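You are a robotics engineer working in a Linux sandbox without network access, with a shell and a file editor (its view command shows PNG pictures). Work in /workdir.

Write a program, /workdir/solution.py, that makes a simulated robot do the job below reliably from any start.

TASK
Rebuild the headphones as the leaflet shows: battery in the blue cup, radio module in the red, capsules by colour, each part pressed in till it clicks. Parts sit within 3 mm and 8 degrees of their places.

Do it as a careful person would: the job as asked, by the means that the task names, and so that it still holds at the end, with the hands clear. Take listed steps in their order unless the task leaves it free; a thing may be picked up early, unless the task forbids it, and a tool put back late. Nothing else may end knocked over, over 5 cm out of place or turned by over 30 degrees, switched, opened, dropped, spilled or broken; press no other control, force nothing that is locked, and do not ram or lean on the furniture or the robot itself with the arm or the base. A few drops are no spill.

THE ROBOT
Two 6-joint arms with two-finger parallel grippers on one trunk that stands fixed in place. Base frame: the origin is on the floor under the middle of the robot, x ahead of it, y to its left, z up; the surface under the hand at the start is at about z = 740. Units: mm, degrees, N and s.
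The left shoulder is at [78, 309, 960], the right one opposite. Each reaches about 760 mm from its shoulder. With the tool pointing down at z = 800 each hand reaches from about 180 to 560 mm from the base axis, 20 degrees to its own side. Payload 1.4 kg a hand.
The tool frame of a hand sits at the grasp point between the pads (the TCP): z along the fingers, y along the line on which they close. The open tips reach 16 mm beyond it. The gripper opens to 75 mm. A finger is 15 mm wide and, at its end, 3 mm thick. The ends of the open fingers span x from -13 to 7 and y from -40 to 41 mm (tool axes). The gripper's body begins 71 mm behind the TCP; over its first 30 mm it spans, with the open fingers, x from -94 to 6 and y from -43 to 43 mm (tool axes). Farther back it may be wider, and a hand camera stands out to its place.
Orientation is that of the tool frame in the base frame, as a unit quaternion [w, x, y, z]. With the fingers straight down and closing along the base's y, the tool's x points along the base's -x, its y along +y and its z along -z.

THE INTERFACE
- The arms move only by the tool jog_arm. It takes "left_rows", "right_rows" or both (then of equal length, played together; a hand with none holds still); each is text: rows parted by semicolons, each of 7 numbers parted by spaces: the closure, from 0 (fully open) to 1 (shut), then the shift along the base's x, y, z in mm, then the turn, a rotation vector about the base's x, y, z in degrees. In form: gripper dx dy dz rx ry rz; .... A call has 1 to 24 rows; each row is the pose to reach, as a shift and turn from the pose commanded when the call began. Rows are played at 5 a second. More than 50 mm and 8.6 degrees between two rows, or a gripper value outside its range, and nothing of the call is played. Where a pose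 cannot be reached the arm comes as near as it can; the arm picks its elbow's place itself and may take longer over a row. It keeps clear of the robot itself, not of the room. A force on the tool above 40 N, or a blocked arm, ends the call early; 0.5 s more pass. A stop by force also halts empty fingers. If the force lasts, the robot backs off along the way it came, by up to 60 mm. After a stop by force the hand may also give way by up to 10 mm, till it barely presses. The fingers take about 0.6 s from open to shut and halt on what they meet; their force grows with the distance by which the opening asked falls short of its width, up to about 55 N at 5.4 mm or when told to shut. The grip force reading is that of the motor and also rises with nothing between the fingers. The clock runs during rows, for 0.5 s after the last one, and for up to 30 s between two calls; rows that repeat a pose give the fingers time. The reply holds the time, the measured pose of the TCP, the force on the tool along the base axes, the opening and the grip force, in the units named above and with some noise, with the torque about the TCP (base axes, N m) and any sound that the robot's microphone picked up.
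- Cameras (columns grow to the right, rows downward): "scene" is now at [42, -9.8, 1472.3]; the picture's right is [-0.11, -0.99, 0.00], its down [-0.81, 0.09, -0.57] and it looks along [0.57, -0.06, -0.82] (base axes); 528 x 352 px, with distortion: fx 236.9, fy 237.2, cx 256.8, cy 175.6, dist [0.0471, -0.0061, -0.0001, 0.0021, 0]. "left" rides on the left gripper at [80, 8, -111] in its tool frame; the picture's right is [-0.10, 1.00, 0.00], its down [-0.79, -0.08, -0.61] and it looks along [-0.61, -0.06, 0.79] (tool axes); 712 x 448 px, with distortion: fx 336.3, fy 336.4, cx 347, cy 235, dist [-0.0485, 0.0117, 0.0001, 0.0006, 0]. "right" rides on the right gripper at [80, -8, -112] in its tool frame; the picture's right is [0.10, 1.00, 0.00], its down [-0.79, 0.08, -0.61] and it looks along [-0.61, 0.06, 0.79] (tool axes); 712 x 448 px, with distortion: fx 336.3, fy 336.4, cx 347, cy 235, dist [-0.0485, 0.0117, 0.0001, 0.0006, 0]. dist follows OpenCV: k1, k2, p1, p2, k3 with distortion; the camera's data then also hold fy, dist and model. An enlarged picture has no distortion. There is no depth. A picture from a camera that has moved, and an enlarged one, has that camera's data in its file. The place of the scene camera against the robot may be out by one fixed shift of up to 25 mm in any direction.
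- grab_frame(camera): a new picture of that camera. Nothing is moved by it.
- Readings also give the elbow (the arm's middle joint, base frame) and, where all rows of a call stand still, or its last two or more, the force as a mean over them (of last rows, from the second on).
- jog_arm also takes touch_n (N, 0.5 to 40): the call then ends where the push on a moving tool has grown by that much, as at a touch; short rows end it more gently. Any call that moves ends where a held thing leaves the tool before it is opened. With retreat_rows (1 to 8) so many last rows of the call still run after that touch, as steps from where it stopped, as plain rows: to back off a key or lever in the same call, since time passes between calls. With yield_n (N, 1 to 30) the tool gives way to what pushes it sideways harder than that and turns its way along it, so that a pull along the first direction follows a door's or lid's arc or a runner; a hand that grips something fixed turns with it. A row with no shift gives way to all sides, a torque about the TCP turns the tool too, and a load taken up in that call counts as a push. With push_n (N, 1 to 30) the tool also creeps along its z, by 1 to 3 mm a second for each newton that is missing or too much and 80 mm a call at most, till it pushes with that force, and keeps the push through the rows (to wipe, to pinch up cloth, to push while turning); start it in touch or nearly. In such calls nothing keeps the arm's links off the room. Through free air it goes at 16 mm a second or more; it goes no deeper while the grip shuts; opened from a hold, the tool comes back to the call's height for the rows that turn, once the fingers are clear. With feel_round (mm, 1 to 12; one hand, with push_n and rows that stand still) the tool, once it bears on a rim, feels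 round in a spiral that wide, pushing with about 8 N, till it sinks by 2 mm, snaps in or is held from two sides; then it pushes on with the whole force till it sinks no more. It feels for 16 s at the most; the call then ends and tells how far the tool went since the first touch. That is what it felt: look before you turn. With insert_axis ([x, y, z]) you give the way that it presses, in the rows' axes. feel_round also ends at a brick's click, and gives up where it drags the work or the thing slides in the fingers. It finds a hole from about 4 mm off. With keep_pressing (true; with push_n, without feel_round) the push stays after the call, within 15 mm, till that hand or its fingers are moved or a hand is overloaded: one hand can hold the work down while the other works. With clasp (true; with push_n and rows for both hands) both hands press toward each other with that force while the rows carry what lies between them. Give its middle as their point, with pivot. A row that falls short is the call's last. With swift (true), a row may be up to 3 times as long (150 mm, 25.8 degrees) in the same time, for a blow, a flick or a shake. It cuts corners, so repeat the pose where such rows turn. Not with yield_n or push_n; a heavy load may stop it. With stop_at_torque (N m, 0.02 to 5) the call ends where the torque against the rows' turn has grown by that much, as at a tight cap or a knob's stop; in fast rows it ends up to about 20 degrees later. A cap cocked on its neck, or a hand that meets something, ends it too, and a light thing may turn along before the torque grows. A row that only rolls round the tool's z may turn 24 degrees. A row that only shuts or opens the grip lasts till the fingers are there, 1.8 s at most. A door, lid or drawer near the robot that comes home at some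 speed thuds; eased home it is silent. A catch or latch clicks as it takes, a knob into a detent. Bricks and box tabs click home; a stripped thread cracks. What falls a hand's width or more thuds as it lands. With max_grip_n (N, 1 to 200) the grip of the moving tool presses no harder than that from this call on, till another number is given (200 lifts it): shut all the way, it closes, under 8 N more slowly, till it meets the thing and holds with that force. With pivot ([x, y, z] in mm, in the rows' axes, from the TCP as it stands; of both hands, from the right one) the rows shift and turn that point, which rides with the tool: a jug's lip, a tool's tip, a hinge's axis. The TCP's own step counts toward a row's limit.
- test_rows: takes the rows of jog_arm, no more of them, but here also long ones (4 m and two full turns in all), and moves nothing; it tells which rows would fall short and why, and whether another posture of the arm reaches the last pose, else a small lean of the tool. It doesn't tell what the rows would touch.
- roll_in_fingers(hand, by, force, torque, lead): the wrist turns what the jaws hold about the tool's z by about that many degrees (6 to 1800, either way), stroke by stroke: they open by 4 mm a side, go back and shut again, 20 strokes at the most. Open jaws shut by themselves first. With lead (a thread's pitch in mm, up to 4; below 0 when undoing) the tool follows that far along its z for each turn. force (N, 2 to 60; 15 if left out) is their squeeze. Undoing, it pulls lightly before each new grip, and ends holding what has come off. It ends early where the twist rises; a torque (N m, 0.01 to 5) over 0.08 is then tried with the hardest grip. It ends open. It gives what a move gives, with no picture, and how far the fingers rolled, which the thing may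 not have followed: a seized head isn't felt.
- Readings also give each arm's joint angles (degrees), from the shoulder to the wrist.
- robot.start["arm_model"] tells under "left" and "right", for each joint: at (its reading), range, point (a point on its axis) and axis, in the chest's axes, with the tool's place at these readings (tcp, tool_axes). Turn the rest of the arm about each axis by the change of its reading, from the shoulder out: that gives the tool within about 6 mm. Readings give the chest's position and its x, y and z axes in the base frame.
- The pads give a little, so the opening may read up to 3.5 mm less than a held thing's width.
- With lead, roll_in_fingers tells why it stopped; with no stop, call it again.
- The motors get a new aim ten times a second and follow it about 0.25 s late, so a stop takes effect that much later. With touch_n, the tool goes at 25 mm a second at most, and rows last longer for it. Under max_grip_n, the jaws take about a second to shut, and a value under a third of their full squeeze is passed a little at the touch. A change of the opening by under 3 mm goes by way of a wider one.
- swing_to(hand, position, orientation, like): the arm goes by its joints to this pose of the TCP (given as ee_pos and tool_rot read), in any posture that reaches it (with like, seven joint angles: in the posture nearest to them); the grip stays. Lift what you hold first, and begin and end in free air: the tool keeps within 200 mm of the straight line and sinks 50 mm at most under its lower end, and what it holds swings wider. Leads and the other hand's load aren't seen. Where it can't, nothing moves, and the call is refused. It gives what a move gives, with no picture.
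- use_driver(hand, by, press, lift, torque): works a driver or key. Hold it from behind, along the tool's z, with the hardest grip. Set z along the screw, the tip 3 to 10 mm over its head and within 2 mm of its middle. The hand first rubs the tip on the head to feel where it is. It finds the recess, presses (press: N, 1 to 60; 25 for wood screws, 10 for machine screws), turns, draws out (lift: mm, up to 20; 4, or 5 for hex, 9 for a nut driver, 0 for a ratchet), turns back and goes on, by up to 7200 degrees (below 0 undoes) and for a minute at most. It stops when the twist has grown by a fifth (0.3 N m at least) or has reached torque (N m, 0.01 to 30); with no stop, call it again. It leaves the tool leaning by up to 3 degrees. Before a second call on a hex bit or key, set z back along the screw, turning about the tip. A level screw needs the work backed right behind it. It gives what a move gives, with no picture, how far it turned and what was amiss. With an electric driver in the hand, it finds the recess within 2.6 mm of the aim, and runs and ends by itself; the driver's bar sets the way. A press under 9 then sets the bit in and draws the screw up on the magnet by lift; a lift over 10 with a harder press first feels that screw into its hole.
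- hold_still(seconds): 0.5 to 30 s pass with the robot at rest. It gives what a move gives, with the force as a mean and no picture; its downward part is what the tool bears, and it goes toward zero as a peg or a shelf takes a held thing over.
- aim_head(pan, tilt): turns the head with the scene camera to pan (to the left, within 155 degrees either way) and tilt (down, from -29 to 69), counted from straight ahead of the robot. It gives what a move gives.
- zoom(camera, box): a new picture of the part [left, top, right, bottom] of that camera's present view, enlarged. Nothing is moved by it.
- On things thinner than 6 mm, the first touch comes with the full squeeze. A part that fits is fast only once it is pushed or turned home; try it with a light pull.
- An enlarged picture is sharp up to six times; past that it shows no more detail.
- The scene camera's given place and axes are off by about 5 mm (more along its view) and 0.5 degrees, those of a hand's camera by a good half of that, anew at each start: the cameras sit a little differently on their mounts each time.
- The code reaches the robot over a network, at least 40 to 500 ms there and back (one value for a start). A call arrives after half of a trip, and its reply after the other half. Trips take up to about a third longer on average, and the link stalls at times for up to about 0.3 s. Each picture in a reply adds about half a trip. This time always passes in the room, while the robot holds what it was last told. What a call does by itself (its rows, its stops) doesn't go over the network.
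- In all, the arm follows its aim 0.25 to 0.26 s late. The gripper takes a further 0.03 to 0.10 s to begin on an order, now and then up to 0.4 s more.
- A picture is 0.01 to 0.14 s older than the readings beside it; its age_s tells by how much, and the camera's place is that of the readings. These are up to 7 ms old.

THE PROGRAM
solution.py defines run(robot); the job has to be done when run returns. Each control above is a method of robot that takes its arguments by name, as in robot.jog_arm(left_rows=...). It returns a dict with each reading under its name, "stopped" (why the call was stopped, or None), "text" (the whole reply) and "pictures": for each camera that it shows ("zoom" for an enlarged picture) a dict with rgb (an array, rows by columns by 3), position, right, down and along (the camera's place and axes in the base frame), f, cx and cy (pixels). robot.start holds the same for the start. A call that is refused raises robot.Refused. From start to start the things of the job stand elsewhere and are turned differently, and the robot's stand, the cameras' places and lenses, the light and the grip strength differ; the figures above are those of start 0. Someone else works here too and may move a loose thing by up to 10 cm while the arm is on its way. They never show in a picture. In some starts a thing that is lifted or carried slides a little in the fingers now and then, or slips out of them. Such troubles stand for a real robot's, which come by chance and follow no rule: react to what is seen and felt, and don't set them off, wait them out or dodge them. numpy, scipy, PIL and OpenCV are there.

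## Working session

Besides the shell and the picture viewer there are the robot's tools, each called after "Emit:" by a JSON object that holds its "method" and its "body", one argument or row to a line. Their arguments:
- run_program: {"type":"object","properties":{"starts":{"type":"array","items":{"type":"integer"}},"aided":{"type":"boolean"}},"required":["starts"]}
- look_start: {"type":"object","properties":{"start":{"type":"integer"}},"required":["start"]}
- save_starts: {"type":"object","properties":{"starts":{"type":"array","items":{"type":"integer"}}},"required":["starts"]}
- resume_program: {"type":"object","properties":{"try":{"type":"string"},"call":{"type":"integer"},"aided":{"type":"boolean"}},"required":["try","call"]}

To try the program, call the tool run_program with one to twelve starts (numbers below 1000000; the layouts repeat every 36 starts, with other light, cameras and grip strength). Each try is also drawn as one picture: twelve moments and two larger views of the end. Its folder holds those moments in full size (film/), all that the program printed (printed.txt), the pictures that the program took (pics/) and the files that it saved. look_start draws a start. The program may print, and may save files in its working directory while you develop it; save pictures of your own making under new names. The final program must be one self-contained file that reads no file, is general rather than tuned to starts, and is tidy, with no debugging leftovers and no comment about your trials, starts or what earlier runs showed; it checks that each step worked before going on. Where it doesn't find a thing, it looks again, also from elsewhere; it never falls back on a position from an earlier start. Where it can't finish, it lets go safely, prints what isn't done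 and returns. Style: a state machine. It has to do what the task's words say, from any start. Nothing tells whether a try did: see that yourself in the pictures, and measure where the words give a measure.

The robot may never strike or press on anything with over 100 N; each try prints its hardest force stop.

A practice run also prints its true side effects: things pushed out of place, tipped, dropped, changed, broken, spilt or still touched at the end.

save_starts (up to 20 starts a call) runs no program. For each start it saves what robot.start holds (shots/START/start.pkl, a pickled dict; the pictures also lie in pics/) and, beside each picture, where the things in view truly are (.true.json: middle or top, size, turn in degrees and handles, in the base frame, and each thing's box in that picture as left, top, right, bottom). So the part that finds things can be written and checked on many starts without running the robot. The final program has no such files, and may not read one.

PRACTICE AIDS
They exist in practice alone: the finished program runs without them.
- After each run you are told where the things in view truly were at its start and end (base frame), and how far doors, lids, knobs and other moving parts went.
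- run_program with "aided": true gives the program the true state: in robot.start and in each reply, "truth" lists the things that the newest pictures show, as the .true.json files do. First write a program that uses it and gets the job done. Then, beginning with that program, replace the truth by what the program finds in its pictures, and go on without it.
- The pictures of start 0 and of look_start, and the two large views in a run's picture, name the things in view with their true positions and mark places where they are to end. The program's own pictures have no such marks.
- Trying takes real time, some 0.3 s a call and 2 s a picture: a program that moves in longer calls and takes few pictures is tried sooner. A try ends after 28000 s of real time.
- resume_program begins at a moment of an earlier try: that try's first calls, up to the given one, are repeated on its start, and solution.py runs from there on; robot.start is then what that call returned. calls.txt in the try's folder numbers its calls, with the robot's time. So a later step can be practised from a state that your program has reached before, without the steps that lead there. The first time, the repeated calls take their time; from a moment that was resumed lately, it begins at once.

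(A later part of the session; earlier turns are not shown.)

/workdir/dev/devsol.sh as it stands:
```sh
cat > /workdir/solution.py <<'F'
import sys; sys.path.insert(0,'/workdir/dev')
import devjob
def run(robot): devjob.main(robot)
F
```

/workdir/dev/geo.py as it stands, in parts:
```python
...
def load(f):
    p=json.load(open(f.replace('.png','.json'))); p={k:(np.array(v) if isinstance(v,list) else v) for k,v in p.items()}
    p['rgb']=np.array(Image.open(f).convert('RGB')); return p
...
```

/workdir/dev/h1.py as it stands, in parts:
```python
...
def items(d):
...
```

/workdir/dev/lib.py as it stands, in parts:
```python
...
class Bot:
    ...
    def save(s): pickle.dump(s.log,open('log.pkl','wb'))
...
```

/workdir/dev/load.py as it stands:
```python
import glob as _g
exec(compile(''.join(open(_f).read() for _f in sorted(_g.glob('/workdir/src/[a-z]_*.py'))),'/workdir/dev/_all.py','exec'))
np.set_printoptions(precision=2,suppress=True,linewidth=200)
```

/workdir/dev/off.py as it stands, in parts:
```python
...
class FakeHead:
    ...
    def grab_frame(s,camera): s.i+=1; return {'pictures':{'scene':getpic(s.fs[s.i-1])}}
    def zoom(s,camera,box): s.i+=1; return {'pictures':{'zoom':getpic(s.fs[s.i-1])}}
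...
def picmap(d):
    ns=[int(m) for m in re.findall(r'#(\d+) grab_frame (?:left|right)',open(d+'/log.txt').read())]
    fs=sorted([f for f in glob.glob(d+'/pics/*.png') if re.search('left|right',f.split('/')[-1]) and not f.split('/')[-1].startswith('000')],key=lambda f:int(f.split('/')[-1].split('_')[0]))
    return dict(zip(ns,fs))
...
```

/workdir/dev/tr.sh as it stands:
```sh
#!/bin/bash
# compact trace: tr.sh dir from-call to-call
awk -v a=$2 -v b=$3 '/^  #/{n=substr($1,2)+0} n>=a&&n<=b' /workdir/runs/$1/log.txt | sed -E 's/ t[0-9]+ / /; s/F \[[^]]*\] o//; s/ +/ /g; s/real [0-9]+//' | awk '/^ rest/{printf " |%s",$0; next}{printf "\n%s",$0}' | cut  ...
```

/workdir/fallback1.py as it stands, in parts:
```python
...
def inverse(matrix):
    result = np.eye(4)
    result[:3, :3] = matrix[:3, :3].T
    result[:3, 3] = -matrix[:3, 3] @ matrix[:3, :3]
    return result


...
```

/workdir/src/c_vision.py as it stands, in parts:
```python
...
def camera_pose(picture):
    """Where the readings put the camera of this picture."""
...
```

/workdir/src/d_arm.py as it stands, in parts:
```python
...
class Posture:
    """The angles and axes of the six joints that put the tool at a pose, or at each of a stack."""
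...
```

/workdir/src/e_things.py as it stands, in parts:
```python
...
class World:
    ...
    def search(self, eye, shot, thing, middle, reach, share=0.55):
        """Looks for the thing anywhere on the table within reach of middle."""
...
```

View /workdir/runs/030_start47/film.png

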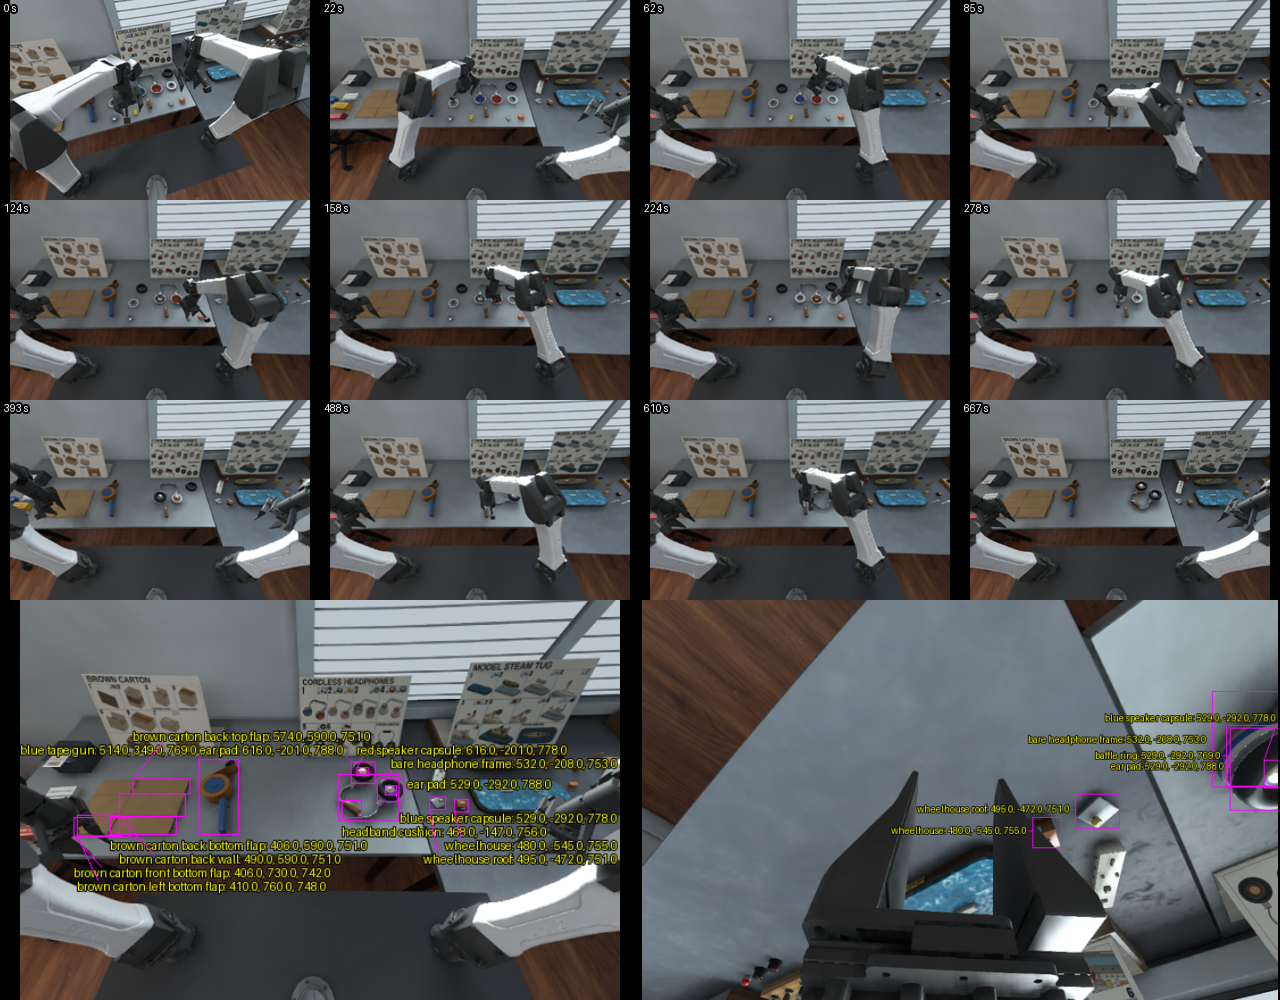

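```bash
cd /workdir; sed -n 668,730p runs/030_start47/log.txt | cut -c1-200; cat dev/mont.py; ls runs/030_start47/ov | tail -22
```

```text
STATE review real 879
  #394 grab_frame right
    confirm cushion True share 1.00 n 72 chi 0 [-1.6  0.2 -0.   0.   0.1  0. ] at [416.2 -67.7 740. ] 3.3
STATE plan real 881
STATE hunt real 881
  #395 t573 r n7 [0.46 8.9 5.5 96.5 0.7 -1.5 -0.0]  [435.2, -64.7, 915.4] F [2.8, 0.6, -0.4] o 41.2  
  #396 t578 r n23 [0.46 -163.7 -434.1 36.1 5.6 14.7 -48.3]  [273.7, -500.7, 953.6] F [0.7, -1.0, 0.2] o 41.2  
    travel [-11.7  -5.5 -10.6   0.8   2.1   0.4]
  #397 grab_frame scene
    confirm frame True share 0.73 n 388 chi 18 [-1.2  1.  -0.3 -0.2 -0.1 -0.1] at [ 578.2 -261.7  740. ] 21.7
    confirm cushion True share 0.97 n 70 chi 0 [-0.3 -0.2 -0.   0.  -0.  -0.1] at [416.  -67.9 740. ] 3.3
STATE plan real 891
STATE approach real 893 right frame 3 pitch 0 None [-8. 15.  0. -0.  0. 27.]
  #402 t588 r n24 [0.72 201.1 305.9 -133.9 -3.1 3.5 -22.9]  [474.3, -192.7, 824.1] F [1.3, -0.4, 1.4] o 21.4  
  #403 t589 r n2 [0.72 0.0 0.0 -9.6 0.0 0.0 0.0]  [474.6, -193.1, 814.9] F [0.9, 0.5, 0.4] o 21.4  
    travel [-0.4 -0.  -5.  -0.2  0.3 -0.2]
  #405 grab_frame right
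    confirm frame True share 0.74 n 209 chi 5 [-1.2  0.4  0.1  0.1  0.2 -0.3] at [ 578.  -261.7  740. ] 21.7
    around cushion False at [415.9 -67.9 740. ] 3.3 cpu 0.2
  #406 t592 r n4 [0.72 -1.4 0.1 -26.5 -0.2 0.4 -0.3]  [472.8, -192.7, 788.8] F [-3.1, -0.1, 0.9] o 21.4  
  #408 grab_frame right
    confirm frame True share 0.62 n 125 chi 3 [-0.3  0.3 -0.4  0.1 -0.1 -0.1] at [ 577.9 -261.7  740. ] 21.7
    around cushion False at [415.9 -67.9 740. ] 3.3 cpu 0.3
STATE grasp real 908
  #409 t596 r n6 [0.72 -0.1 0.2 -23.7 -0.0 -0.1 -0.1]  [474.0, -193.0, 765.2] F [0.6, -0.1, 0.7] o 21.4  
  #410 t597 r n3 [1.00 0.0 0.0 0.0 0.0 0.0 0.0]  [472.9, -193.3, 764.1] F [-0.5, -0.3, 1.1] o 4.3  
STATE drag real 912
  #411 t601 r n15 [1.00 -26.7 -41.5 -0.2 2.5 0.1 27.3]  [446.5, -230.1, 765.8] F [6.6, 1.6, 0.0] o 4.3  
  #412 t602 r n3 [0.72 0.0 0.0 0.0 0.0 0.0 0.0]  [446.4, -231.1, 765.0] F [1.7, 0.3, 0.9] o 21.5  
  #413 t604 r n5 [0.72 0.4 3.4 45.2 -0.1 0.2 -0.3]  [443.1, -229.6, 803.1] F [-0.9, -0.8, -4.9] o 21.5  
STATE review real 921
  #415 grab_frame right
    confirm frame True share 0.62 n 134 chi 2 [-3.8 -1.7  0.   0.2 -0.1 -2.2] at [ 569.  -246.3  740. ] 46.0
STATE plan real 923
STATE approach real 923 right cushion 22.8 pitch 0  
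  #416 t607 r n4 [0.46 -3.2 0.8 47.1 -0.0 0.9 0.1]  [441.2, -230.2, 850.5] F [-9.0, -0.6, -1.0] o 40.3  
  #417 t610 r n12 [0.46 -20.9 155.1 -44.1 2.6 -0.7 44.4]  [423.4, -74.0, 813.5] F [0.3, 0.3, 0.4] o 40.3  
    travel [-1.4  0.  -1.   0.1  0.3  0.7]
  #419 grab_frame right
    confirm cushion True share 0.96 n 69 chi 1 [-0.1 -0.6 -0.1  0.   0.1 -0.1] at [415.9 -67.9 740. ] 3.2
  #420 t613 r n3 [0.46 -1.6 -0.5 -22.8 0.1 0.3 0.5]  [421.0, -73.7, 789.9] F [-7.1, -5.6, 1.0] o 40.3  
  #422 grab_frame right
    confirm cushion True share 0.94 n 68 chi 2 [-0.4  0.7 -0.1 -0.   0.1  0. ] at [415.8 -67.8 740. ] 3.2
    around frame False at [ 569.2 -246.8  740. ] 46.0 cpu 2.2
STATE grasp real 937
  #423 t619 r n6 [0.46 -0.1 0.3 -22.4 0.2 0.1 -0.2]  [420.5, -74.9, 767.1] F [0.3, 0.1, 0.1] o 40.3  
  #424 t620 r n3 [1.00 0.0 0.0 0.0 0.0 0.0 0.0]  [421.2, -74.6, 766.9] F [-1.4, 0.0, 0.6] o 22.4  
STATE lift real 941
  #425 t622 r n4 [1.00 -0.3 -0.4 18.5 -0.3 0.0 0.5]  [417.1, -76.4, 778.3] F [-7.8, -5.3, -0.3] o 22.4  
  #427 grab_frame right
    held True share 0.94 n 34 change [-0.1  0.1  0.1  0.1  0.2  0.3] vs nominal [-0.7  0.1 -1.   0.1  0.2  0.3]
STATE carry real 947
  #428 t625 r n5 [1.00 -3.0 -1.8 61.9 -0.5 0.8 0.1]  [415.8, -78.6, 841.6] F [-5.4, -2.5, -1.0] o 22.4  
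  #429 t629 r n16 [1.00 53.3 -75.3 -1.0 4.8 0.2 42.4]  [470.4, -151.7, 845.6] F [0.0, 0.6, -0.1] o 22.4  
    travel [ 1.9 -1.3  2.   0.3 -0.1 -0.3]
STATE align real 956
  #431 grab_frame right
    confirm frame True share 0.69 n 223 chi 3 [-0.6  0.5 -0.1 -0.1 -0.   0.1] at [ 569.  -246.8  740. ] 46.1
  #432 t633 r n13 [1.00 0.8 -1.5 -48.8 0.3 -0.2 -0.2]  [471.0, -153.0, 798.2] F [7.6, 3.0, -0.5] o 22.4  
STATE align real 965
  #434 grab_frame right
    confirm frame True share 0.72 n 164 chi 3 [ 0.1  0.4 -0.3 -0.1 -0.3  0.1] at [ 568.9 -246.8  740. ] 46.1
STATE insert real 968
import sys
from PIL import Image, ImageDraw
def mont(files,cols=2,out='/workdir/a.png',scale=1.0):
    ims=[Image.open(f).convert('RGB') for f in files]
    w=int(max(i.width for i in ims)*scale); h=int(max(i.height for i in ims)*scale)
    W=Image.new('RGB',(w*cols,h*((len(ims)+cols-1)//cols)))
    for k,i in enumerate(ims):
        s=min(w/i.width,h/i.height)
        i=i.resize((int(i.width*s),int(i.height*s)),Image.LANCZOS); ImageDraw.Draw(i).text((3,3),files[k].split('/')[-1],fill=(255,255,0))
        W.paste(i,((k%cols)*w,(k//cols)*h))
    W.save(out)
if __name__=='__main__': mont(sys.argv[3:],int(sys.argv[1]),scale=float(sys.argv[2]))
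0322.jpg
0325.jpg
0334.jpg
0339.jpg
0342.jpg
0347.jpg
0351.jpg
0364.jpg
0368.jpg
0371.jpg
0376.jpg
0380.jpg
0394.jpg
0405.jpg
0408.jpg
0415.jpg
0419.jpg
0422.jpg
0427.jpg
0431.jpg
0434.jpg
0457.jpg
```

```bash
cd /workdir; python3 dev/mont.py 2 0.9 runs/030_start47/ov/0351.jpg runs/030_start47/ov/0380.jpg runs/030_start47/ov/0431.jpg runs/030_start47/ov/0334.jpg; cat runs/030_start47/printed.txt | tail; sed -n 349,353p runs/030_start47/calls.txt
```

```text
The headphones are rebuilt.
349 506.4 s jog_arm
350 507.6 s hold_still
351 507.7 s grab_frame
352 509.2 s jog_arm
353 512.7 s jog_arm
```

View /workdir/a.png

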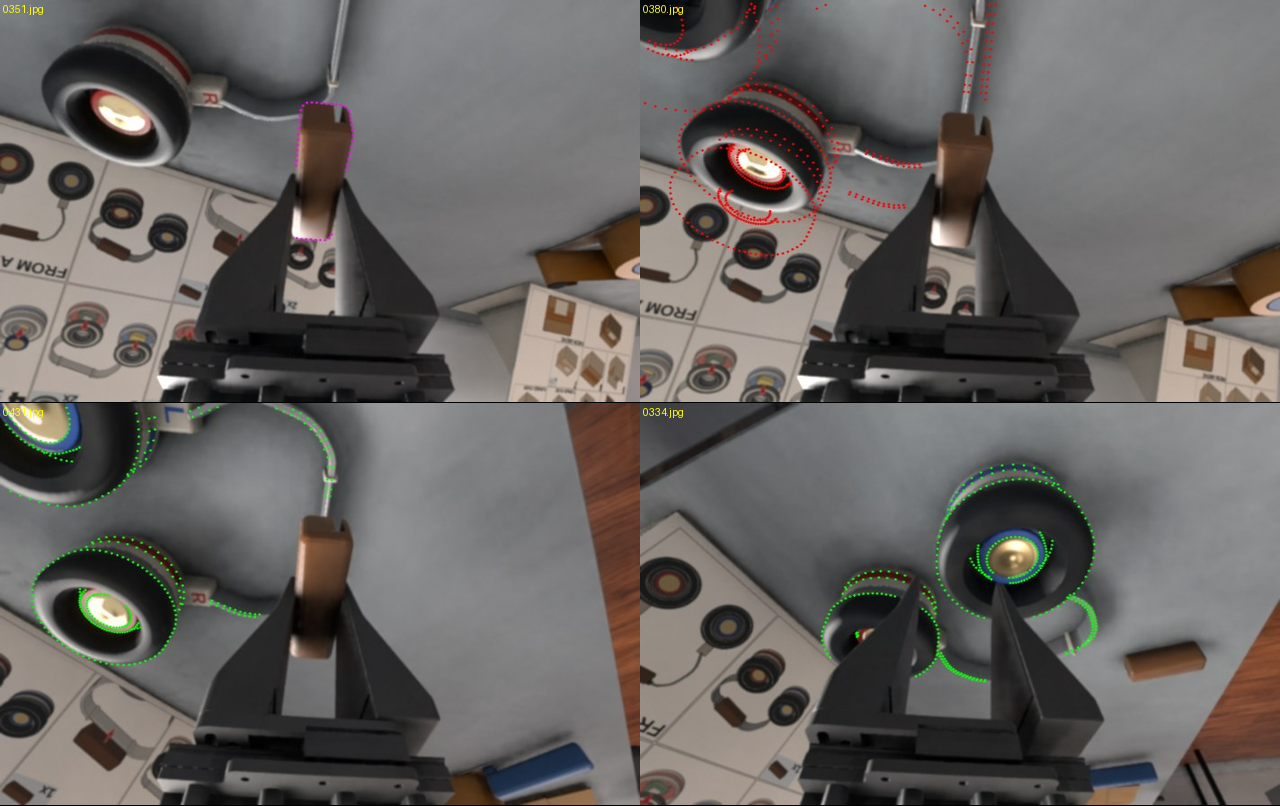

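```bash
cd /workdir; cat > solution.py <<'EOF'
import numpy as np
from PIL import Image
def run(robot):
    def show(tag,r):
        print(tag,r['clock'],r['right_ee_pos'],r['right_tool_rot'],r['right_wrist_force'],r['right_ft_torque'],r['right_opening'],r.get('right_joint angles'),r.get('right_elbow'),r['stopped'])
    show('start',robot.start)
    for i in range(3):
        r=robot.hold_still(seconds=0.5); show('hold',r)
        r=robot.grab_frame(camera='right'); Image.fromarray(r['pictures']['right']['rgb']).save(f'r{i}.png')
        print([ (t['name'],t['centre'],t.get('tilt')) for t in r['truth'] if 'cushion' in t['name'] or 'leaflet' in t['name'] or 'frame' in t['name']])
    r=robot.grab_frame(camera='scene'); Image.fromarray(r['pictures']['scene']['rgb']).save('s.png')
    print([ (t['name'],t['centre'],t.get('size')) for t in r['truth']])
    r=robot.zoom(camera='scene',box=[230,60,430,220]); Image.fromarray(r['pictures']['zoom']['rgb']).save('z.png')
    for k in range(4):
        r=robot.jog_arm(right_rows='1 -5 0 0 0 0 0;1 -10 0 0 0 0 0'); show('back',r)
        r=robot.grab_frame(camera='right'); Image.fromarray(r['pictures']['right']['rgb']).save(f'b{k}.png')
        print([ (t['name'],t['centre'],t.get('tilt')) for t in r['truth'] if 'cushion' in t['name']])
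EOF
```

```text
(no output)
```

Emit:
{"method": "resume_program", "body": {
  "try": "030_start47",
  "call": 378,
  "aided": true
}}

```text
start 47: the program ran to its end; ended at 558 s after 16 calls; force stops 0; side effects: wj cushion is still touched; picture: runs/031_start47/film.png
truly, at the start (base frame, mm): bare headphone frame middle [564.0, -96.0, 753.0], turned -92.0 degrees; headphone battery middle [363.0, 34.0, 746.0], turned -9.0 degrees; radio module middle [356.0, -221.0, 746.0], turned -160.0 degrees; baffle ring middle [480.0, 169.0, 748.0], turned -76.0 degrees; blue speaker capsule middle [359.0, 176.0, 748.0], turned 0.0 degrees; ear pad middle [620.0, 115.0, 753.0], turned -94.0 degrees; baffle ring middle [510.0, -279.0, 748.0], turned -96.0 degrees; red speaker capsule middle [365.0, -310.0, 748.0], turned -168.0 degrees; ear pad middle [638.0, -291.0, 753.0], turned -8.0 degrees; headband cushion middle [398.0, -72.0, 753.0], turned 4.0 degrees; wheelhouse roof middle [495.0, -472.0, 751.0], turned -70.0 degrees; wheelhouse middle [480.0, -545.0, 755.0], turned -105.0 degrees; deckhouse middle [625.0, -515.0, 755.0], turned -28.0 degrees
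truly, at the end (base frame, mm): bare headphone frame middle [560.0, -209.0, 753.0], turned 22.0 degrees; headphone battery middle [522.0, -284.0, 751.0], turned -158.0 degrees; radio module middle [640.0, -238.0, 751.0], turned 21.0 degrees; baffle ring middle [522.0, -284.0, 769.0], turned 27.0 degrees; blue speaker capsule middle [522.0, -284.0, 778.0], turned 41.0 degrees; ear pad middle [522.0, -284.0, 788.0], turned 9.0 degrees; baffle ring middle [640.0, -238.0, 769.0], turned 46.0 degrees; red speaker capsule middle [640.0, -238.0, 778.0], turned -108.0 degrees; ear pad middle [640.0, -238.0, 788.0], turned 95.0 degrees; headband cushion middle [489.0, -129.0, 828.0], turned 22.0 degrees; brown carton back bottom flap middle [406.0, 590.0, 751.0], turned to 0.0 degrees (shut 90.0, open 0.0); brown carton right wall middle [490.0, 560.0, 744.0], turned to 2.0 degrees (shut 90.0, open 0.0); brown carton back wall middle [490.0, 590.0, 751.0], turned to 178.0 degrees (shut 90.0, open 0.0); brown carton front bottom flap middle [406.0, 730.0, 742.0], turned to 0.0 degrees (shut 90.0, open 0.0); headphone leaflet middle [837.0, -163.0, 873.0], turned -90.0 degrees; brown carton left bottom flap middle [410.0, 760.0, 748.0], turned to 0.0 degrees (shut 90.0, open 0.0)
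truly, parts that move: brown carton back bottom flap turns from 90 (shut) to 0 (open) degrees: 0 at the start, 0 to 0 on the way, 0 at the end; brown carton right wall turns from 90 (shut) to 0 (open) degrees: 2 at the start, 2 to 2 on the way, 2 at the end; brown carton back wall turns from 90 (shut) to 0 (open) degrees: 178 at the start, 178 to 178 on the way, 178 at the end; brown carton right top flap turns from 90 (shut) to 0 (open) degrees: -0 at the start, -0 to -0 on the way, -0 at the end; brown carton back top flap turns from 90 (shut) to 0 (open) degrees: 0 at the start, 0 to 0 on the way, 0 at the end; brown carton front bottom flap turns from 90 (shut) to 0 (open) degrees: 0 at the start, 0 to 0 on the way, 0 at the end; brown carton left bottom flap turns from 90 (shut) to 0 (open) degrees: 0 at the start, 0 to 0 on the way, 0 at the end
5, 0.11, 0.0] 22.2 [19.8, 72.6, 0.0, 23.0, 80.8, 89.8, -1.5] [316.4, -207.7, 1038.1] None
[('bare headphone frame', [560.0, -209.0, 753.0], 0), ('headband cushion', [513.0, -131.0, 816.0], 2), ('headphone leaflet', [837.0, -163.0, 873.0], 0)]
hold 550.7 [523.8, -133.4, 832.7] [0.032, -0.186, 0.982, 0.007] [8.5, 3.4, -0.3] [-0.06, 0.08, -0.03] 22.2 [19.8, 72.5, 0.0, 23.0, 80.8, 89.8, -1.5] [316.4, -207.7, 1038.1] None
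[('bare headphone frame', [560.0, -209.0, 753.0], 0), ('headband cushion', [513.0, -131.0, 817.0], 2), ('headphone leaflet', [837.0, -163.0, 873.0], 0)]
[('bare headphone frame', [560.0, -209.0, 753.0], [210.0, 196.0, 26.0]), ('headphone battery', [522.0, -284.0, 751.0], [34.0, 22.0, 13.0]), ('radio module', [640.0, -238.0, 751.0], [34.0, 22.0, 13.0]), ('baffle ring', [522.0, -284.0, 769.0], [84.0, 84.0, 16.0]), ('blue speaker capsule', [522.0, -284.0, 778.0], [42.0, 42.0, 17.0]), ('ear pad', [522.0, -284.0, 788.0], [93.0, 93.0, 26.0]), ('baffle ring', [640.0, -238.0, 769.0], [84.0, 84.0, 16.0]), ('red speaker capsule', [640.0, -238.0, 778.0], [42.0, 42.0, 17.0]), ('ear pad', [640.0, -238.0, 788.0], [93.0, 93.0, 26.0]), ('headband cushion', [513.0, -131.0, 817.0], [72.0, 23.0, 27.0]), ('brown carton back bottom flap', [406.0, 590.0, 751.0], None), ('brown carton right wall', [490.0, 560.0, 744.0], None), ('brown carton back wall', [490.0, 590.0, 751.0], None), ('headphone leaflet', [837.0, -163.0, 873.0], [420.0, 193.0, 265.0]), ('brown carton front bottom flap', [406.0, 730.0, 742.0], None), ('brown carton left bottom flap', [410.0, 760.0, 748.0], None)]
back 552.9 [523.1, -131.5, 847.9] [0.059, -0.187, 0.981, 0.011] [6.9, 2.8, -0.2] [0.0, -0.04, 0.0] 22.2 [20.1, 63.2, 0.0, 37.7, 72.2, 89.8, -1.5] [299.1, -213.1, 1077.6] None
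[('headband cushion', [491.0, -139.0, 814.0], 3)]
back 554.3 [504.2, -136.1, 834.2] [0.034, -0.187, 0.982, 0.007] [1.5, -0.9, -2.0] [0.01, 0.0, 0.03] 22.2 [20.3, 60.1, 0.0, 47.0, 68.9, 89.8, -1.3] [293.4, -211.8, 1090.4] None
[('headband cushion', [473.0, -144.0, 797.0], 8)]
back 556.0 [496.1, -135.0, 838.4] [0.039, -0.188, 0.981, 0.009] [11.5, 3.3, -1.1] [-0.05, 0.07, 0.04] 22.2 [20.7, 56.5, 0.0, 52.9, 66.0, 89.7, -1.0] [284.6, -214.2, 1106.0] None
[('headband cushion', [497.0, -130.0, 825.0], 1)]
back 557.4 [488.1, -133.7, 841.2] [0.044, -0.188, 0.981, 0.01] [5.9, 1.8, 0.3] [-0.01, -0.01, 0.02] 22.2 [21.2, 53.2, 0.0, 58.3, 63.4, 89.7, -0.5] [275.6, -214.2, 1119.4] None
[('headband cushion', [489.0, -129.0, 828.0], 0)]
```

```bash
cd /workdir; cut -c1-260 runs/031_start47/printed.txt; cd runs/031_start47; ls; python3 ../../dev/mont.py 3 0.6 r0.png r1.png r2.png b0.png b1.png z.png
```

```text
start 546.4 [518.8, -135.0, 826.7] [0.017, -0.186, 0.982, 0.004] [8.7, 3.8, -2.2] [-0.06, 0.11, -0.01] 22.2 [19.9, 73.6, 0.0, 22.4, 82.0, 89.8, -1.5] [316.9, -203.8, 1036.0] None
hold 547.5 [525.1, -132.9, 834.3] [0.034, -0.186, 0.982, 0.007] [8.3, 2.6, -2.0] [-0.06, 0.06, -0.01] 22.2 [19.8, 72.6, 0.0, 22.5, 80.9, 89.8, -1.5] [316.4, -207.7, 1038.1] None
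[('bare headphone frame', [560.0, -209.0, 753.0], 0), ('headband cushion', [538.0, -122.0, 841.0], 4), ('headphone leaflet', [837.0, -163.0, 873.0], 0)]
hold 549.0 [523.8, -133.3, 832.6] [0.032, -0.186, 0.982, 0.007] [8.0, 3.1, -1.2] [-0.05, 0.11, 0.0] 22.2 [19.8, 72.6, 0.0, 23.0, 80.8, 89.8, -1.5] [316.4, -207.7, 1038.1] None
[('bare headphone frame', [560.0, -209.0, 753.0], 0), ('headband cushion', [513.0, -131.0, 816.0], 2), ('headphone leaflet', [837.0, -163.0, 873.0], 0)]
hold 550.7 [523.8, -133.4, 832.7] [0.032, -0.186, 0.982, 0.007] [8.5, 3.4, -0.3] [-0.06, 0.08, -0.03] 22.2 [19.8, 72.5, 0.0, 23.0, 80.8, 89.8, -1.5] [316.4, -207.7, 1038.1] None
[('bare headphone frame', [560.0, -209.0, 753.0], 0), ('headband cushion', [513.0, -131.0, 817.0], 2), ('headphone leaflet', [837.0, -163.0, 873.0], 0)]
[('bare headphone frame', [560.0, -209.0, 753.0], [210.0, 196.0, 26.0]), ('headphone battery', [522.0, -284.0, 751.0], [34.0, 22.0, 13.0]), ('radio module', [640.0, -238.0, 751.0], [34.0, 22.0, 13.0]), ('baffle ring', [522.0, -284.0, 769.0], [84.0, 84.0, 16.0]
back 552.9 [523.1, -131.5, 847.9] [0.059, -0.187, 0.981, 0.011] [6.9, 2.8, -0.2] [0.0, -0.04, 0.0] 22.2 [20.1, 63.2, 0.0, 37.7, 72.2, 89.8, -1.5] [299.1, -213.1, 1077.6] None
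[('headband cushion', [491.0, -139.0, 814.0], 3)]
back 554.3 [504.2, -136.1, 834.2] [0.034, -0.187, 0.982, 0.007] [1.5, -0.9, -2.0] [0.01, 0.0, 0.03] 22.2 [20.3, 60.1, 0.0, 47.0, 68.9, 89.8, -1.3] [293.4, -211.8, 1090.4] None
[('headband cushion', [473.0, -144.0, 797.0], 8)]
back 556.0 [496.1, -135.0, 838.4] [0.039, -0.188, 0.981, 0.009] [11.5, 3.3, -1.1] [-0.05, 0.07, 0.04] 22.2 [20.7, 56.5, 0.0, 52.9, 66.0, 89.7, -1.0] [284.6, -214.2, 1106.0] None
[('headband cushion', [497.0, -130.0, 825.0], 1)]
back 557.4 [488.1, -133.7, 841.2] [0.044, -0.188, 0.981, 0.01] [5.9, 1.8, 0.3] [-0.01, -0.01, 0.02] 22.2 [21.2, 53.2, 0.0, 58.3, 63.4, 89.7, -0.5] [275.6, -214.2, 1119.4] None
[('headband cushion', [489.0, -129.0, 828.0], 0)]
b0.png
b1.png
b2.png
b3.png
calls.txt
film
film.png
pics
printed.txt
r0.png
r1.png
r2.png
s.png
solution.py
z.png
```

View /workdir/a.png

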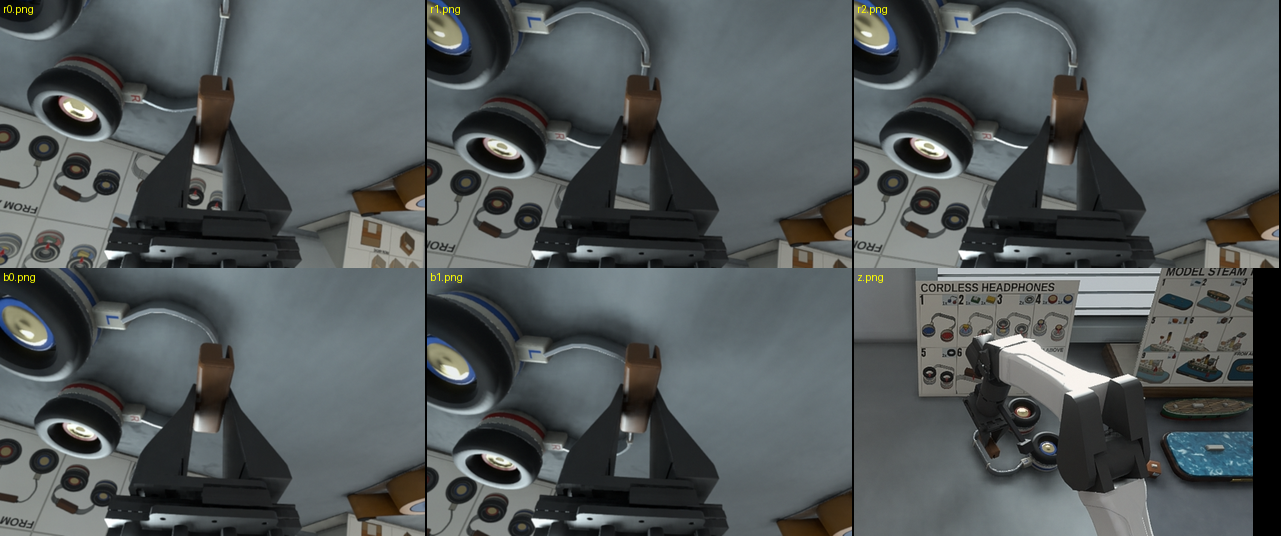

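```bash
cd /workdir/dev; cat > sp.py <<'EOF'
from off import *
import sys
rows=[]
for d in sorted(sum([glob.glob('/workdir/runs/%s_*'%a) for a in sys.argv[1:]],[])):
    try: txt=open(d+'/log.txt').read()
    except: continue
    pm=picmap(d)
    for n,f in pm.items():
        side='left' if 'left' in f.split('/')[-1] else 'right'
        p=json.load(open(f[:-4]+'.json')); cam=camera_pose(p)
        s=SIDES[side]
        mount=np.eye(4); mount[:3,3]=(80,8*s,-111.5); mount[:3,:3]=Rotation.from_matrix(np.column_stack([(-.1*s,1,0),(-.79,-.08*s,-.61),(-.61,-.06*s,.79)])).as_matrix()
        P=Posture(side,cam@inverse(mount))
        m=re.search(r'#%d grab_frame.*\n((    .*\n)*)'%n,txt)
        first=[l for l in m[1].split('\n') if 'confirm' in l][:1]
        rows.append((float(P.span),d[-11:],n,first[0].strip()[:90] if first else ''))
rows.sort(reverse=True)
import collections
h=collections.Counter(int(r[0]//3*3) for r in rows if r[0]>490); print(sorted(h.items()))
for r in rows[:40]: print('%.0f'%r[0],*r[1:])
EOF
python3 sp.py 030 029 027 026 025
```

```text
[(489, 23), (492, 36), (495, 49), (498, 45), (501, 18), (504, 9), (507, 8), (510, 9), (513, 8), (516, 2)]
517 027_start38 306 confirm frame False share 0.75 n 176 chi 64 [ 1.6 -2.9 -0.5  0.3  0.1 -0.1] at [ 423.5 -11
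517 027_start38 309 confirm frame True share 0.77 n 196 chi 26 [-1.2  2.6  0.3 -0.1 -0.  -0.1] at [ 431.1 -106
516 027_start42 184 confirm radio module True share 0.72 n 52 chi 0 [ 0.4  0.7 -0.1 -0.  -0.  -1.2] at [388.2 
515 030_start47 351 
515 027_start38 303 confirm frame True share 0.77 n 201 chi 17 [-2.9  2.6  0.6  0.1  0.1  0.2] at [ 423.5 -112
514 030_start57 89 confirm battery True share 0.97 n 70 chi 12 [ 2.  -1.6  0.9 -0.  -0.2  0.1] at [567.4  64.
514 030_start47 380 confirm frame False share 0.05 n 15 chi -1 [-1.1 -1.2 -0.   0.  -0.1 -0.1] at [ 579.1 -262
514 030_start57 92 confirm battery True share 1.00 n 72 chi 5 [ 0.5 -0.7  0.7 -0.1 -0.1 -0. ] at [567.5  64. 
513 027_start38 339 confirm frame True share 0.63 n 140 chi 4 [ 1.2 -2.2  0.  -0.1  0.3 -0.1] at [ 428.1 -110.
513 030_start52 337 confirm ear pad True share 0.86 n 83 chi 1 [-0.8  0.1 -0.2 -0.1  0.  -0. ] at [ 448.4 -105
513 027_start38 391 confirm frame True share 0.70 n 160 chi 4 [ 1.6 -2.9  0.3  0.2  0.2  0.3] at [ 424.6 -112.
511 027_start38 312 confirm frame True share 0.62 n 141 chi 3 [ 0.8 -0.2  0.1 -0.3  0.2  0.1] at [ 430.4 -109.
511 030_start41 408 confirm frame False share 0.75 n 228 chi 102 [ 2.1  5.1  2.1 -0.2 -0.2 -0. ] at [420.5  20
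510 030_start52 232 confirm blue capsule True share 0.96 n 107 chi 1 [0.6 1.2 0.9 0.2 0.4 0. ] at [642.  122.6
510 030_start41 405 confirm frame True share 0.90 n 235 chi 28 [ 7.   9.9  1.  -0.1 -0.2  0.2] at [420.5  20.3
510 030_start41 363 confirm frame True share 0.76 n 228 chi 29 [ 1.2  1.6  2.2 -0.1 -0.1  0.2] at [425.5  18.5
510 030_start41 360 confirm frame False share 0.86 n 222 chi 102 [ 6.7  8.2  0.8 -0.1 -0.3 -0.1] at [411.7  25
510 027_start49 388 confirm frame True share 0.83 n 194 chi 3 [ 0.1 -0.8 -0.4  0.2  0.1  0.1] at [548.  -38.8 
510 030_start47 334 confirm frame True share 0.65 n 227 chi 5 [ 5.9 -3.1  1.1 -0.2 -0.2 -2.5] at [ 581.1 -262.
510 030_start52 340 confirm ear pad True share 0.80 n 71 chi 1 [-0.3  0.  -0.   0.   0.   0. ] at [ 448.4 -104
510 030_start59 354 confirm frame True share 0.92 n 218 chi 1 [ 0.3 -0.1 -0.2  0.1  0.2 -0.1] at [397.6  -5.9 
509 027_start38 344 confirm frame True share 0.62 n 135 chi 3 [ 0.7 -0.4 -0.2  0.   0.2  0. ] at [ 427.5 -111.
509 030_start52 345 
509 030_start46 128 confirm baffle ring True share 1.00 n 108 chi 1 [ 0.7 -1.8 -1.1 -0.1 -0.1 -0. ] at [503.2 
508 027_start49 385 confirm frame True share 0.81 n 187 chi 6 [ 0.1 -1.8 -0.3  0.2  0.1  0. ] at [548.  -38.9 
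508 027_start46 143 confirm baffle ring True share 1.00 n 109 chi 2 [ 1.6 -2.5 -1.1  0.1 -0.1 -0. ] at [503.2 
507 030_start47 322 confirm frame True share 0.70 n 270 chi 13 [-2.6  0.2  0.7 -0.3 -0.1 -0.3] at [507.6 -91.5
507 030_start47 76 confirm battery True share 0.93 n 67 chi 1 [ 1.1 -1.4 -0.1 -0.   1.6  0.7] at [508.8 -30.1
507 027_start48 46 confirm frame True share 0.73 n 214 chi 2 [ 0.8 -0.5  0.2 -0.1 -0.1  0.2] at [557.1 -37.3 
507 030_start47 292 
507 030_start47 51 confirm frame True share 0.79 n 152 chi 7 [-1.6  1.6  1.1 -0.   0.3 -0.1] at [505.7 -93.7 
506 030_start47 59 confirm frame True share 0.74 n 133 chi 4 [-0.6  0.5  0.3  0.   0.  -0.1] at [506.2 -93.2 
506 030_start47 286 confirm ear pad True share 0.85 n 76 chi 3 [ 0.6  1.5  0.3 -0.   0.1  0. ] at [ 639.1 -291
504 030_start47 325 confirm frame True share 0.73 n 238 chi 3 [-0.3  0.3  0.2 -0.2  0.1 -0.2] at [507.5 -91.2 
504 030_start47 56 confirm frame True share 0.79 n 137 chi 5 [-0.6  0.9  0.3 -0.  -0.1 -0.1] at [506.  -93.3 
504 027_start42 95 confirm frame True share 0.83 n 225 chi 1 [ 0.1 -0.2 -0.3  0.2 -0.   0. ] at [ 511.2 -105.
504 027_start42 124 confirm frame True share 0.88 n 264 chi 2 [ 0.3 -0.7 -0.2  0.1  0.1  0.1] at [518.1 -99.3 
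504 030_start47 283 confirm ear pad False share 0.34 n 33 chi -1 [-0.6 -3.  -0.5 -0.   0.1  0. ] at [ 634.3 -2
504 030_start46 113 confirm frame True share 0.81 n 183 chi 1 [ 0.2 -0.2  0.2 -0.2 -0.1  0.1] at [505.8 -96.8 
504 030_start52 220 confirm frame True share 0.85 n 134 chi 2 [ 0.   0.3 -0.4  0.1  0.1  0.2] at [580.4 140.  
```

```bash
cd /workdir; cp -r src src_bak4; bash dev/devsol.sh; grep -n "heard" runs/030_start54/log.txt | cut -c1-200; n=$(grep "pop" runs/030_start54/log.txt | head -1 | sed -E 's/ *#([0-9]+).*/\1/'); dev/tr.sh 030_start54 $((n-14)) $((n+22)) 200; cat dev/p1.py
```

```text
125:  #70 t113 r n1 [1.00 0.5 -0.0 -2.0 0.0 0.0 0.0]  [477.1, 30.1, 772.1] F [-1.9, -2.7, 0.4] o 32.5  ['heard: snap']
185:  #101 t148 r n1 [1.00 0.3 -0.3 -2.0 0.0 0.0 0.0]  [574.6, -51.1, 766.5] F [-4.0, -1.4, 1.2] o 32.7  ['heard: snap']
187:  #102 t150 r n3 [0.31 0.0 0.0 0.0 0.0 0.0 0.0]  [575.9, -50.2, 766.7] F [-1.3, -1.2, 1.8] o 51.6  ['heard: pop']
212:  #114 t165 r n3 [1.00 0.0 0.0 0.0 0.0 0.0 0.0]  [575.0, -50.6, 768.0] F [-0.7, -1.8, -0.4] o 32.6  ['heard: snap']

 #88 r n13 [1.00 162.5 120.9 3.8 0.5 -2.0 -19.6] [573.4, -56.2, 808.9] 32.7 
 travel [ 0.2 5.1 0.2 -0.7 0. -0.4]
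STATE align 
 #90 grab_frame right
 confirm frame True share 0.69 n 266 chi 1 [-0.4 -0.4 -0.1 -0. 0.1 0.1] at [526.8 -3.2 740. ] -38.5
 #91 r n9 [1.00 -0.2 4.9 -33.0 -0.6 0.2 -0.3] [573.7, -50.7, 776.1] 32.7 
STATE align 
 #93 grab_frame right
 confirm frame True share 0.61 n 213 chi 2 [-0. -0.1 0.3 0.1 0.1 0.1] at [526.9 -3.2 740. ] -38.4
STATE insert 
 #94 r n1 [1.00 -0.3 -0.1 -2.0 0.0 0.0 0.0] [574.9, -49.8, 776.1] 32.7  | rest [-1.7 -0.9 -9.7 -0. -0. 0.4] lag [2. 1.5 2.2]
 #95 r n1 [1.00 -1.0 -0.5 -2.0 0.0 0.0 0.0] [573.3, -50.2, 773.3] 32.7  | rest [-0.1 -0.5 -7. 0.2 -0.2 0.3] lag [1.4 1.7 1.4]
 #96 r n1 [1.00 -0.1 -0.3 -2.0 0.0 0.0 0.0] [572.7, -50.6, 771.3] 32.7  | rest [ 0.5 -0.2 -5. 0.2 -0.3 0.4] lag [0.9 1.6 1.4]
 #97 r n1 [1.00 0.3 -0.1 -2.0 0.0 0.0 0.0] [572.5, -50.5, 768.8] 32.7  | rest [ 0.8 -0.4 -2.5 0.2 -0.4 0.3] lag [0.4 1.8 0.9]
 #98 r n1 [1.00 0.5 -0.2 -2.0 0.0 0.0 0.0] [572.8, -50.6, 767.5] 32.7  | rest [ 0.6 -0.4 -1.2 0.2 -0.4 0.2] lag [0.2 1.9 1.6]
 #99 r n1 [1.00 0.3 -0.3 -2.0 0.0 0.0 0.0] [573.1, -50.9, 767.3] 32.7  | rest [ 0.5 -0.5 -0.9 0.2 -0.4 0.2] lag [0.1 1.9 3.4]
 #100 r n1 [1.00 0.3 -0.3 -2.0 0.0 0.0 0.0] [573.1, -50.8, 767.3] 32.7  | rest [ 0.4 -0.5 -0.9 0.2 -0.4 0.2] lag [-0.1 2.3 5.4]
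 #101 r n1 [1.00 0.3 -0.3 -2.0 0.0 0.0 0.0] [574.6, -51.1, 766.5] 32.7 ['heard: snap'] | rest [-0.8 -0.7 -0.1 0.1 -0.1 0.3] lag [1.1 2.2 6.6]
 #102 r n3 [0.31 0.0 0.0 0.0 0.0 0.0 0.0] [575.9, -50.2, 766.7] 51.6 ['heard: pop']
 #103 r n6 [0.31 2.6 2.5 51.8 0.1 -0.5 -0.4] [575.5, -50.8, 803.0] 51.6 
STATE inspect 
 #105 grab_frame right
 confirm radio module True share 0.78 n 56 chi 2 [ 0.7 1.4 1.5 -1.4 0.1 -0.2] at [576.9 -42.1 745.4] -38.6
 confirm frame True share 0.65 n 256 chi 1 [0.5 1.1 0.1 0.1 0. 0.4] at [527.2 -3. 740. ] -38.1
 CLICKED False off [ 0.2 -0.1 1.4 -1.5 0.1 -0.5]
 TRUTH bare headphone frame [560.0, 32.0, 753.0] -38.0 0 [740.0, 766.0] [ 0. 56. 13.]
 TRUTH radio module [575.0, -51.0, 752.0] 141.0 0 [745.0, 758.0] [62.9 -0.2 12. ]
STATE plan 
STATE approach  right radio module 34 pitch 32 red 
 #106 r n4 [0.31 -0.5 0.1 46.2 -0.5 0.9 -0.3] [574.7, -50.0, 849.5] 51.6 
 #107 r n7 [0.31 -0.2 0.8 -42.4 -0.7 0.5 0.7] [576.7, -47.9, 818.7] 51.6 
 travel [-1.5 -1.8 -3.5 -0.2 0.2 0.5]
 #109 grab_frame right
 confirm radio module True share 0.81 n 58 chi 0 [-0.1 -0.4 0.1 0.3 0.1 0. ] at [576.8 -42.2 745.6] -38.6
 around frame False at [527.3 -3. 740. ] -38.1 cpu 0.0
 around cushion False at [461.9 -61.3 740. ] 111.5 cpu 0.2
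 #110 r n4 [0.31 -1.9 -1.6 -25.6 -0.1 0.1 0.6] [574.8, -48.5, 793.2] 51.6 
 #112 grab_frame right
 confirm radio module True share 0.74 n 53 chi 1 [-0.6 0. 0.1 -0.2 -0. 0. ] at [576.8 -42.2 745.6] -38.6
 around frame False at [527.3 -2.9 740. ] -38.1 cpu 0.0
 around cushion False at [461.9 -61.3 740. ] 111.5 cpu 0.3
STATE grasp 
 #113 r n6 [0.31 0.4 -0.8 -22.4 0.1 -0.1 0.2] [574.5, -49.2, 769.7] 51.6 
 #114 r n3 [1.00 0.0 0.0 0.0 0.0 0.0 0.0] [575.0, -50.6, 768.0] 32.6 ['heard: snap']
STATE lift 
 #115 r n3 [1.00 -0.2 -0.6 17.4 -0.6 0.1 0.1] [572.1, -52.5, 772.2] 32.6 
 #117 grab_frame right
 held False share 0.36 n 16 change [0. 0. 0. 0. 0. 0.] vs nominal [-1.4 0. -1.9 0. 0. 0. ]
STATE carry 
 #118 r n2 [1.00 -3.0 -1.6 21.4 -0.9 0.9 -0.0] [564.2, -58.5, 788.3] 32.6 
 #119 r n6 [1.00 3.2 1.4 -0.2 2.1 -1.7 0.0] [568.8, -56.4, 790.8] 32.6 
 travel [ 6.7 4.5 18.6 2.5 -1.7 0. ]
STATE align 
 #121 grab_frame right
 confirm frame False share 0.07 n 26 chi -1 [ 2.8 -1.4 -0.7 0.2 0.1 -0.5] at [527.3 -2.9 740. ] -38.1
 confirm frame False share 0.19 n 67 chi -1 [-2.7 -7.4 -1.1 0.7 0.1 0. ] at [527.3 -2.9 740. ] -38.1
 search frame False at [527.3 -2.9 740. ] -38.1 cpu 0.0
STATE put_back 
STATE carry 
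 #122 r n2 [1.00 0.0 -0.0 18.6 0.0 0.0 0.0] [567.9, -58.0, 806.3] 32.6 
 #123 r n9 [1.00 25.6 -67.0 -0.6 2.4 -2.8 -23.1] [590.9, -122.6, 807.3] 32.6 
 travel [ 3.9 -1.7 1.6 0.2 -0.2 -0.7]
STATE set_down 
 #124 r n4 [1.00 -0.0 0.3 -20.3 0.0 -0.0 -0.0] [593.1, -122.1, 796.5] 32.6 

from off import *
from lay import layout
from sv import KEY,origin
import time
def world(st):
    W=World(Belief()); T=layout(st); used=[]
    for p in [W.frame]+W.parts:
        c=[t for t in T if KEY[p.kind.name] in t['name'] and id(t) not in used]
        if c: used.append(id(c[0])); p.put(origin(c[0]),np.zeros(6))
    W.mark_ground(); return W
def pitch(m): return np.degrees(np.arccos(-m.hold[2,2]))*(1 if m.hold[2,0]<=1e-6 else -1)
def sim(st,seed=0,W=None):
    W=W or world(st); P=Planner(W); steps=[s for g in STAGES for s in g]; o=[]; t0=time.time(); rs=np.random.default_rng(seed+st)
    c=[p for p in W.parts if p.kind is CUSHION][0]
    if seed%2: c.put(c.pose@pose(turn=(0,0,180)),np.zeros(6))
    while steps and len(o)<18:
        if not any(p.found for p in W.parts if p.kind is steps[0].kind): steps.pop(0); o.append('missing'); continue
        m=P.next_move(steps)
        if not m: o.append('FAIL'+steps[0].kind.name); break
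        if m.step: o.append('%s%d'%(m.side[0],round(pitch(m)))+('x' if m.width==34 else '')); W.join(steps.pop(0),m.thing)
        else:
            g=gap(m.thing.pose,m.goal); o.append('[%s %s %s%d %d,%d,%d%s]'%('pull' if m.width==0 else 'move',m.thing.kind.name[:5],m.side[0],round(pitch(m)),g[0],g[1],g[5],'')); m.thing.put(m.goal,np.zeros(6))
    print(st,' '.join(o),'%.0fs'%(time.time()-t0),flush=True)
if __name__=='__main__':
    for st in map(int,sys.argv[1:] or range(24)): sim(st,st//2)
```

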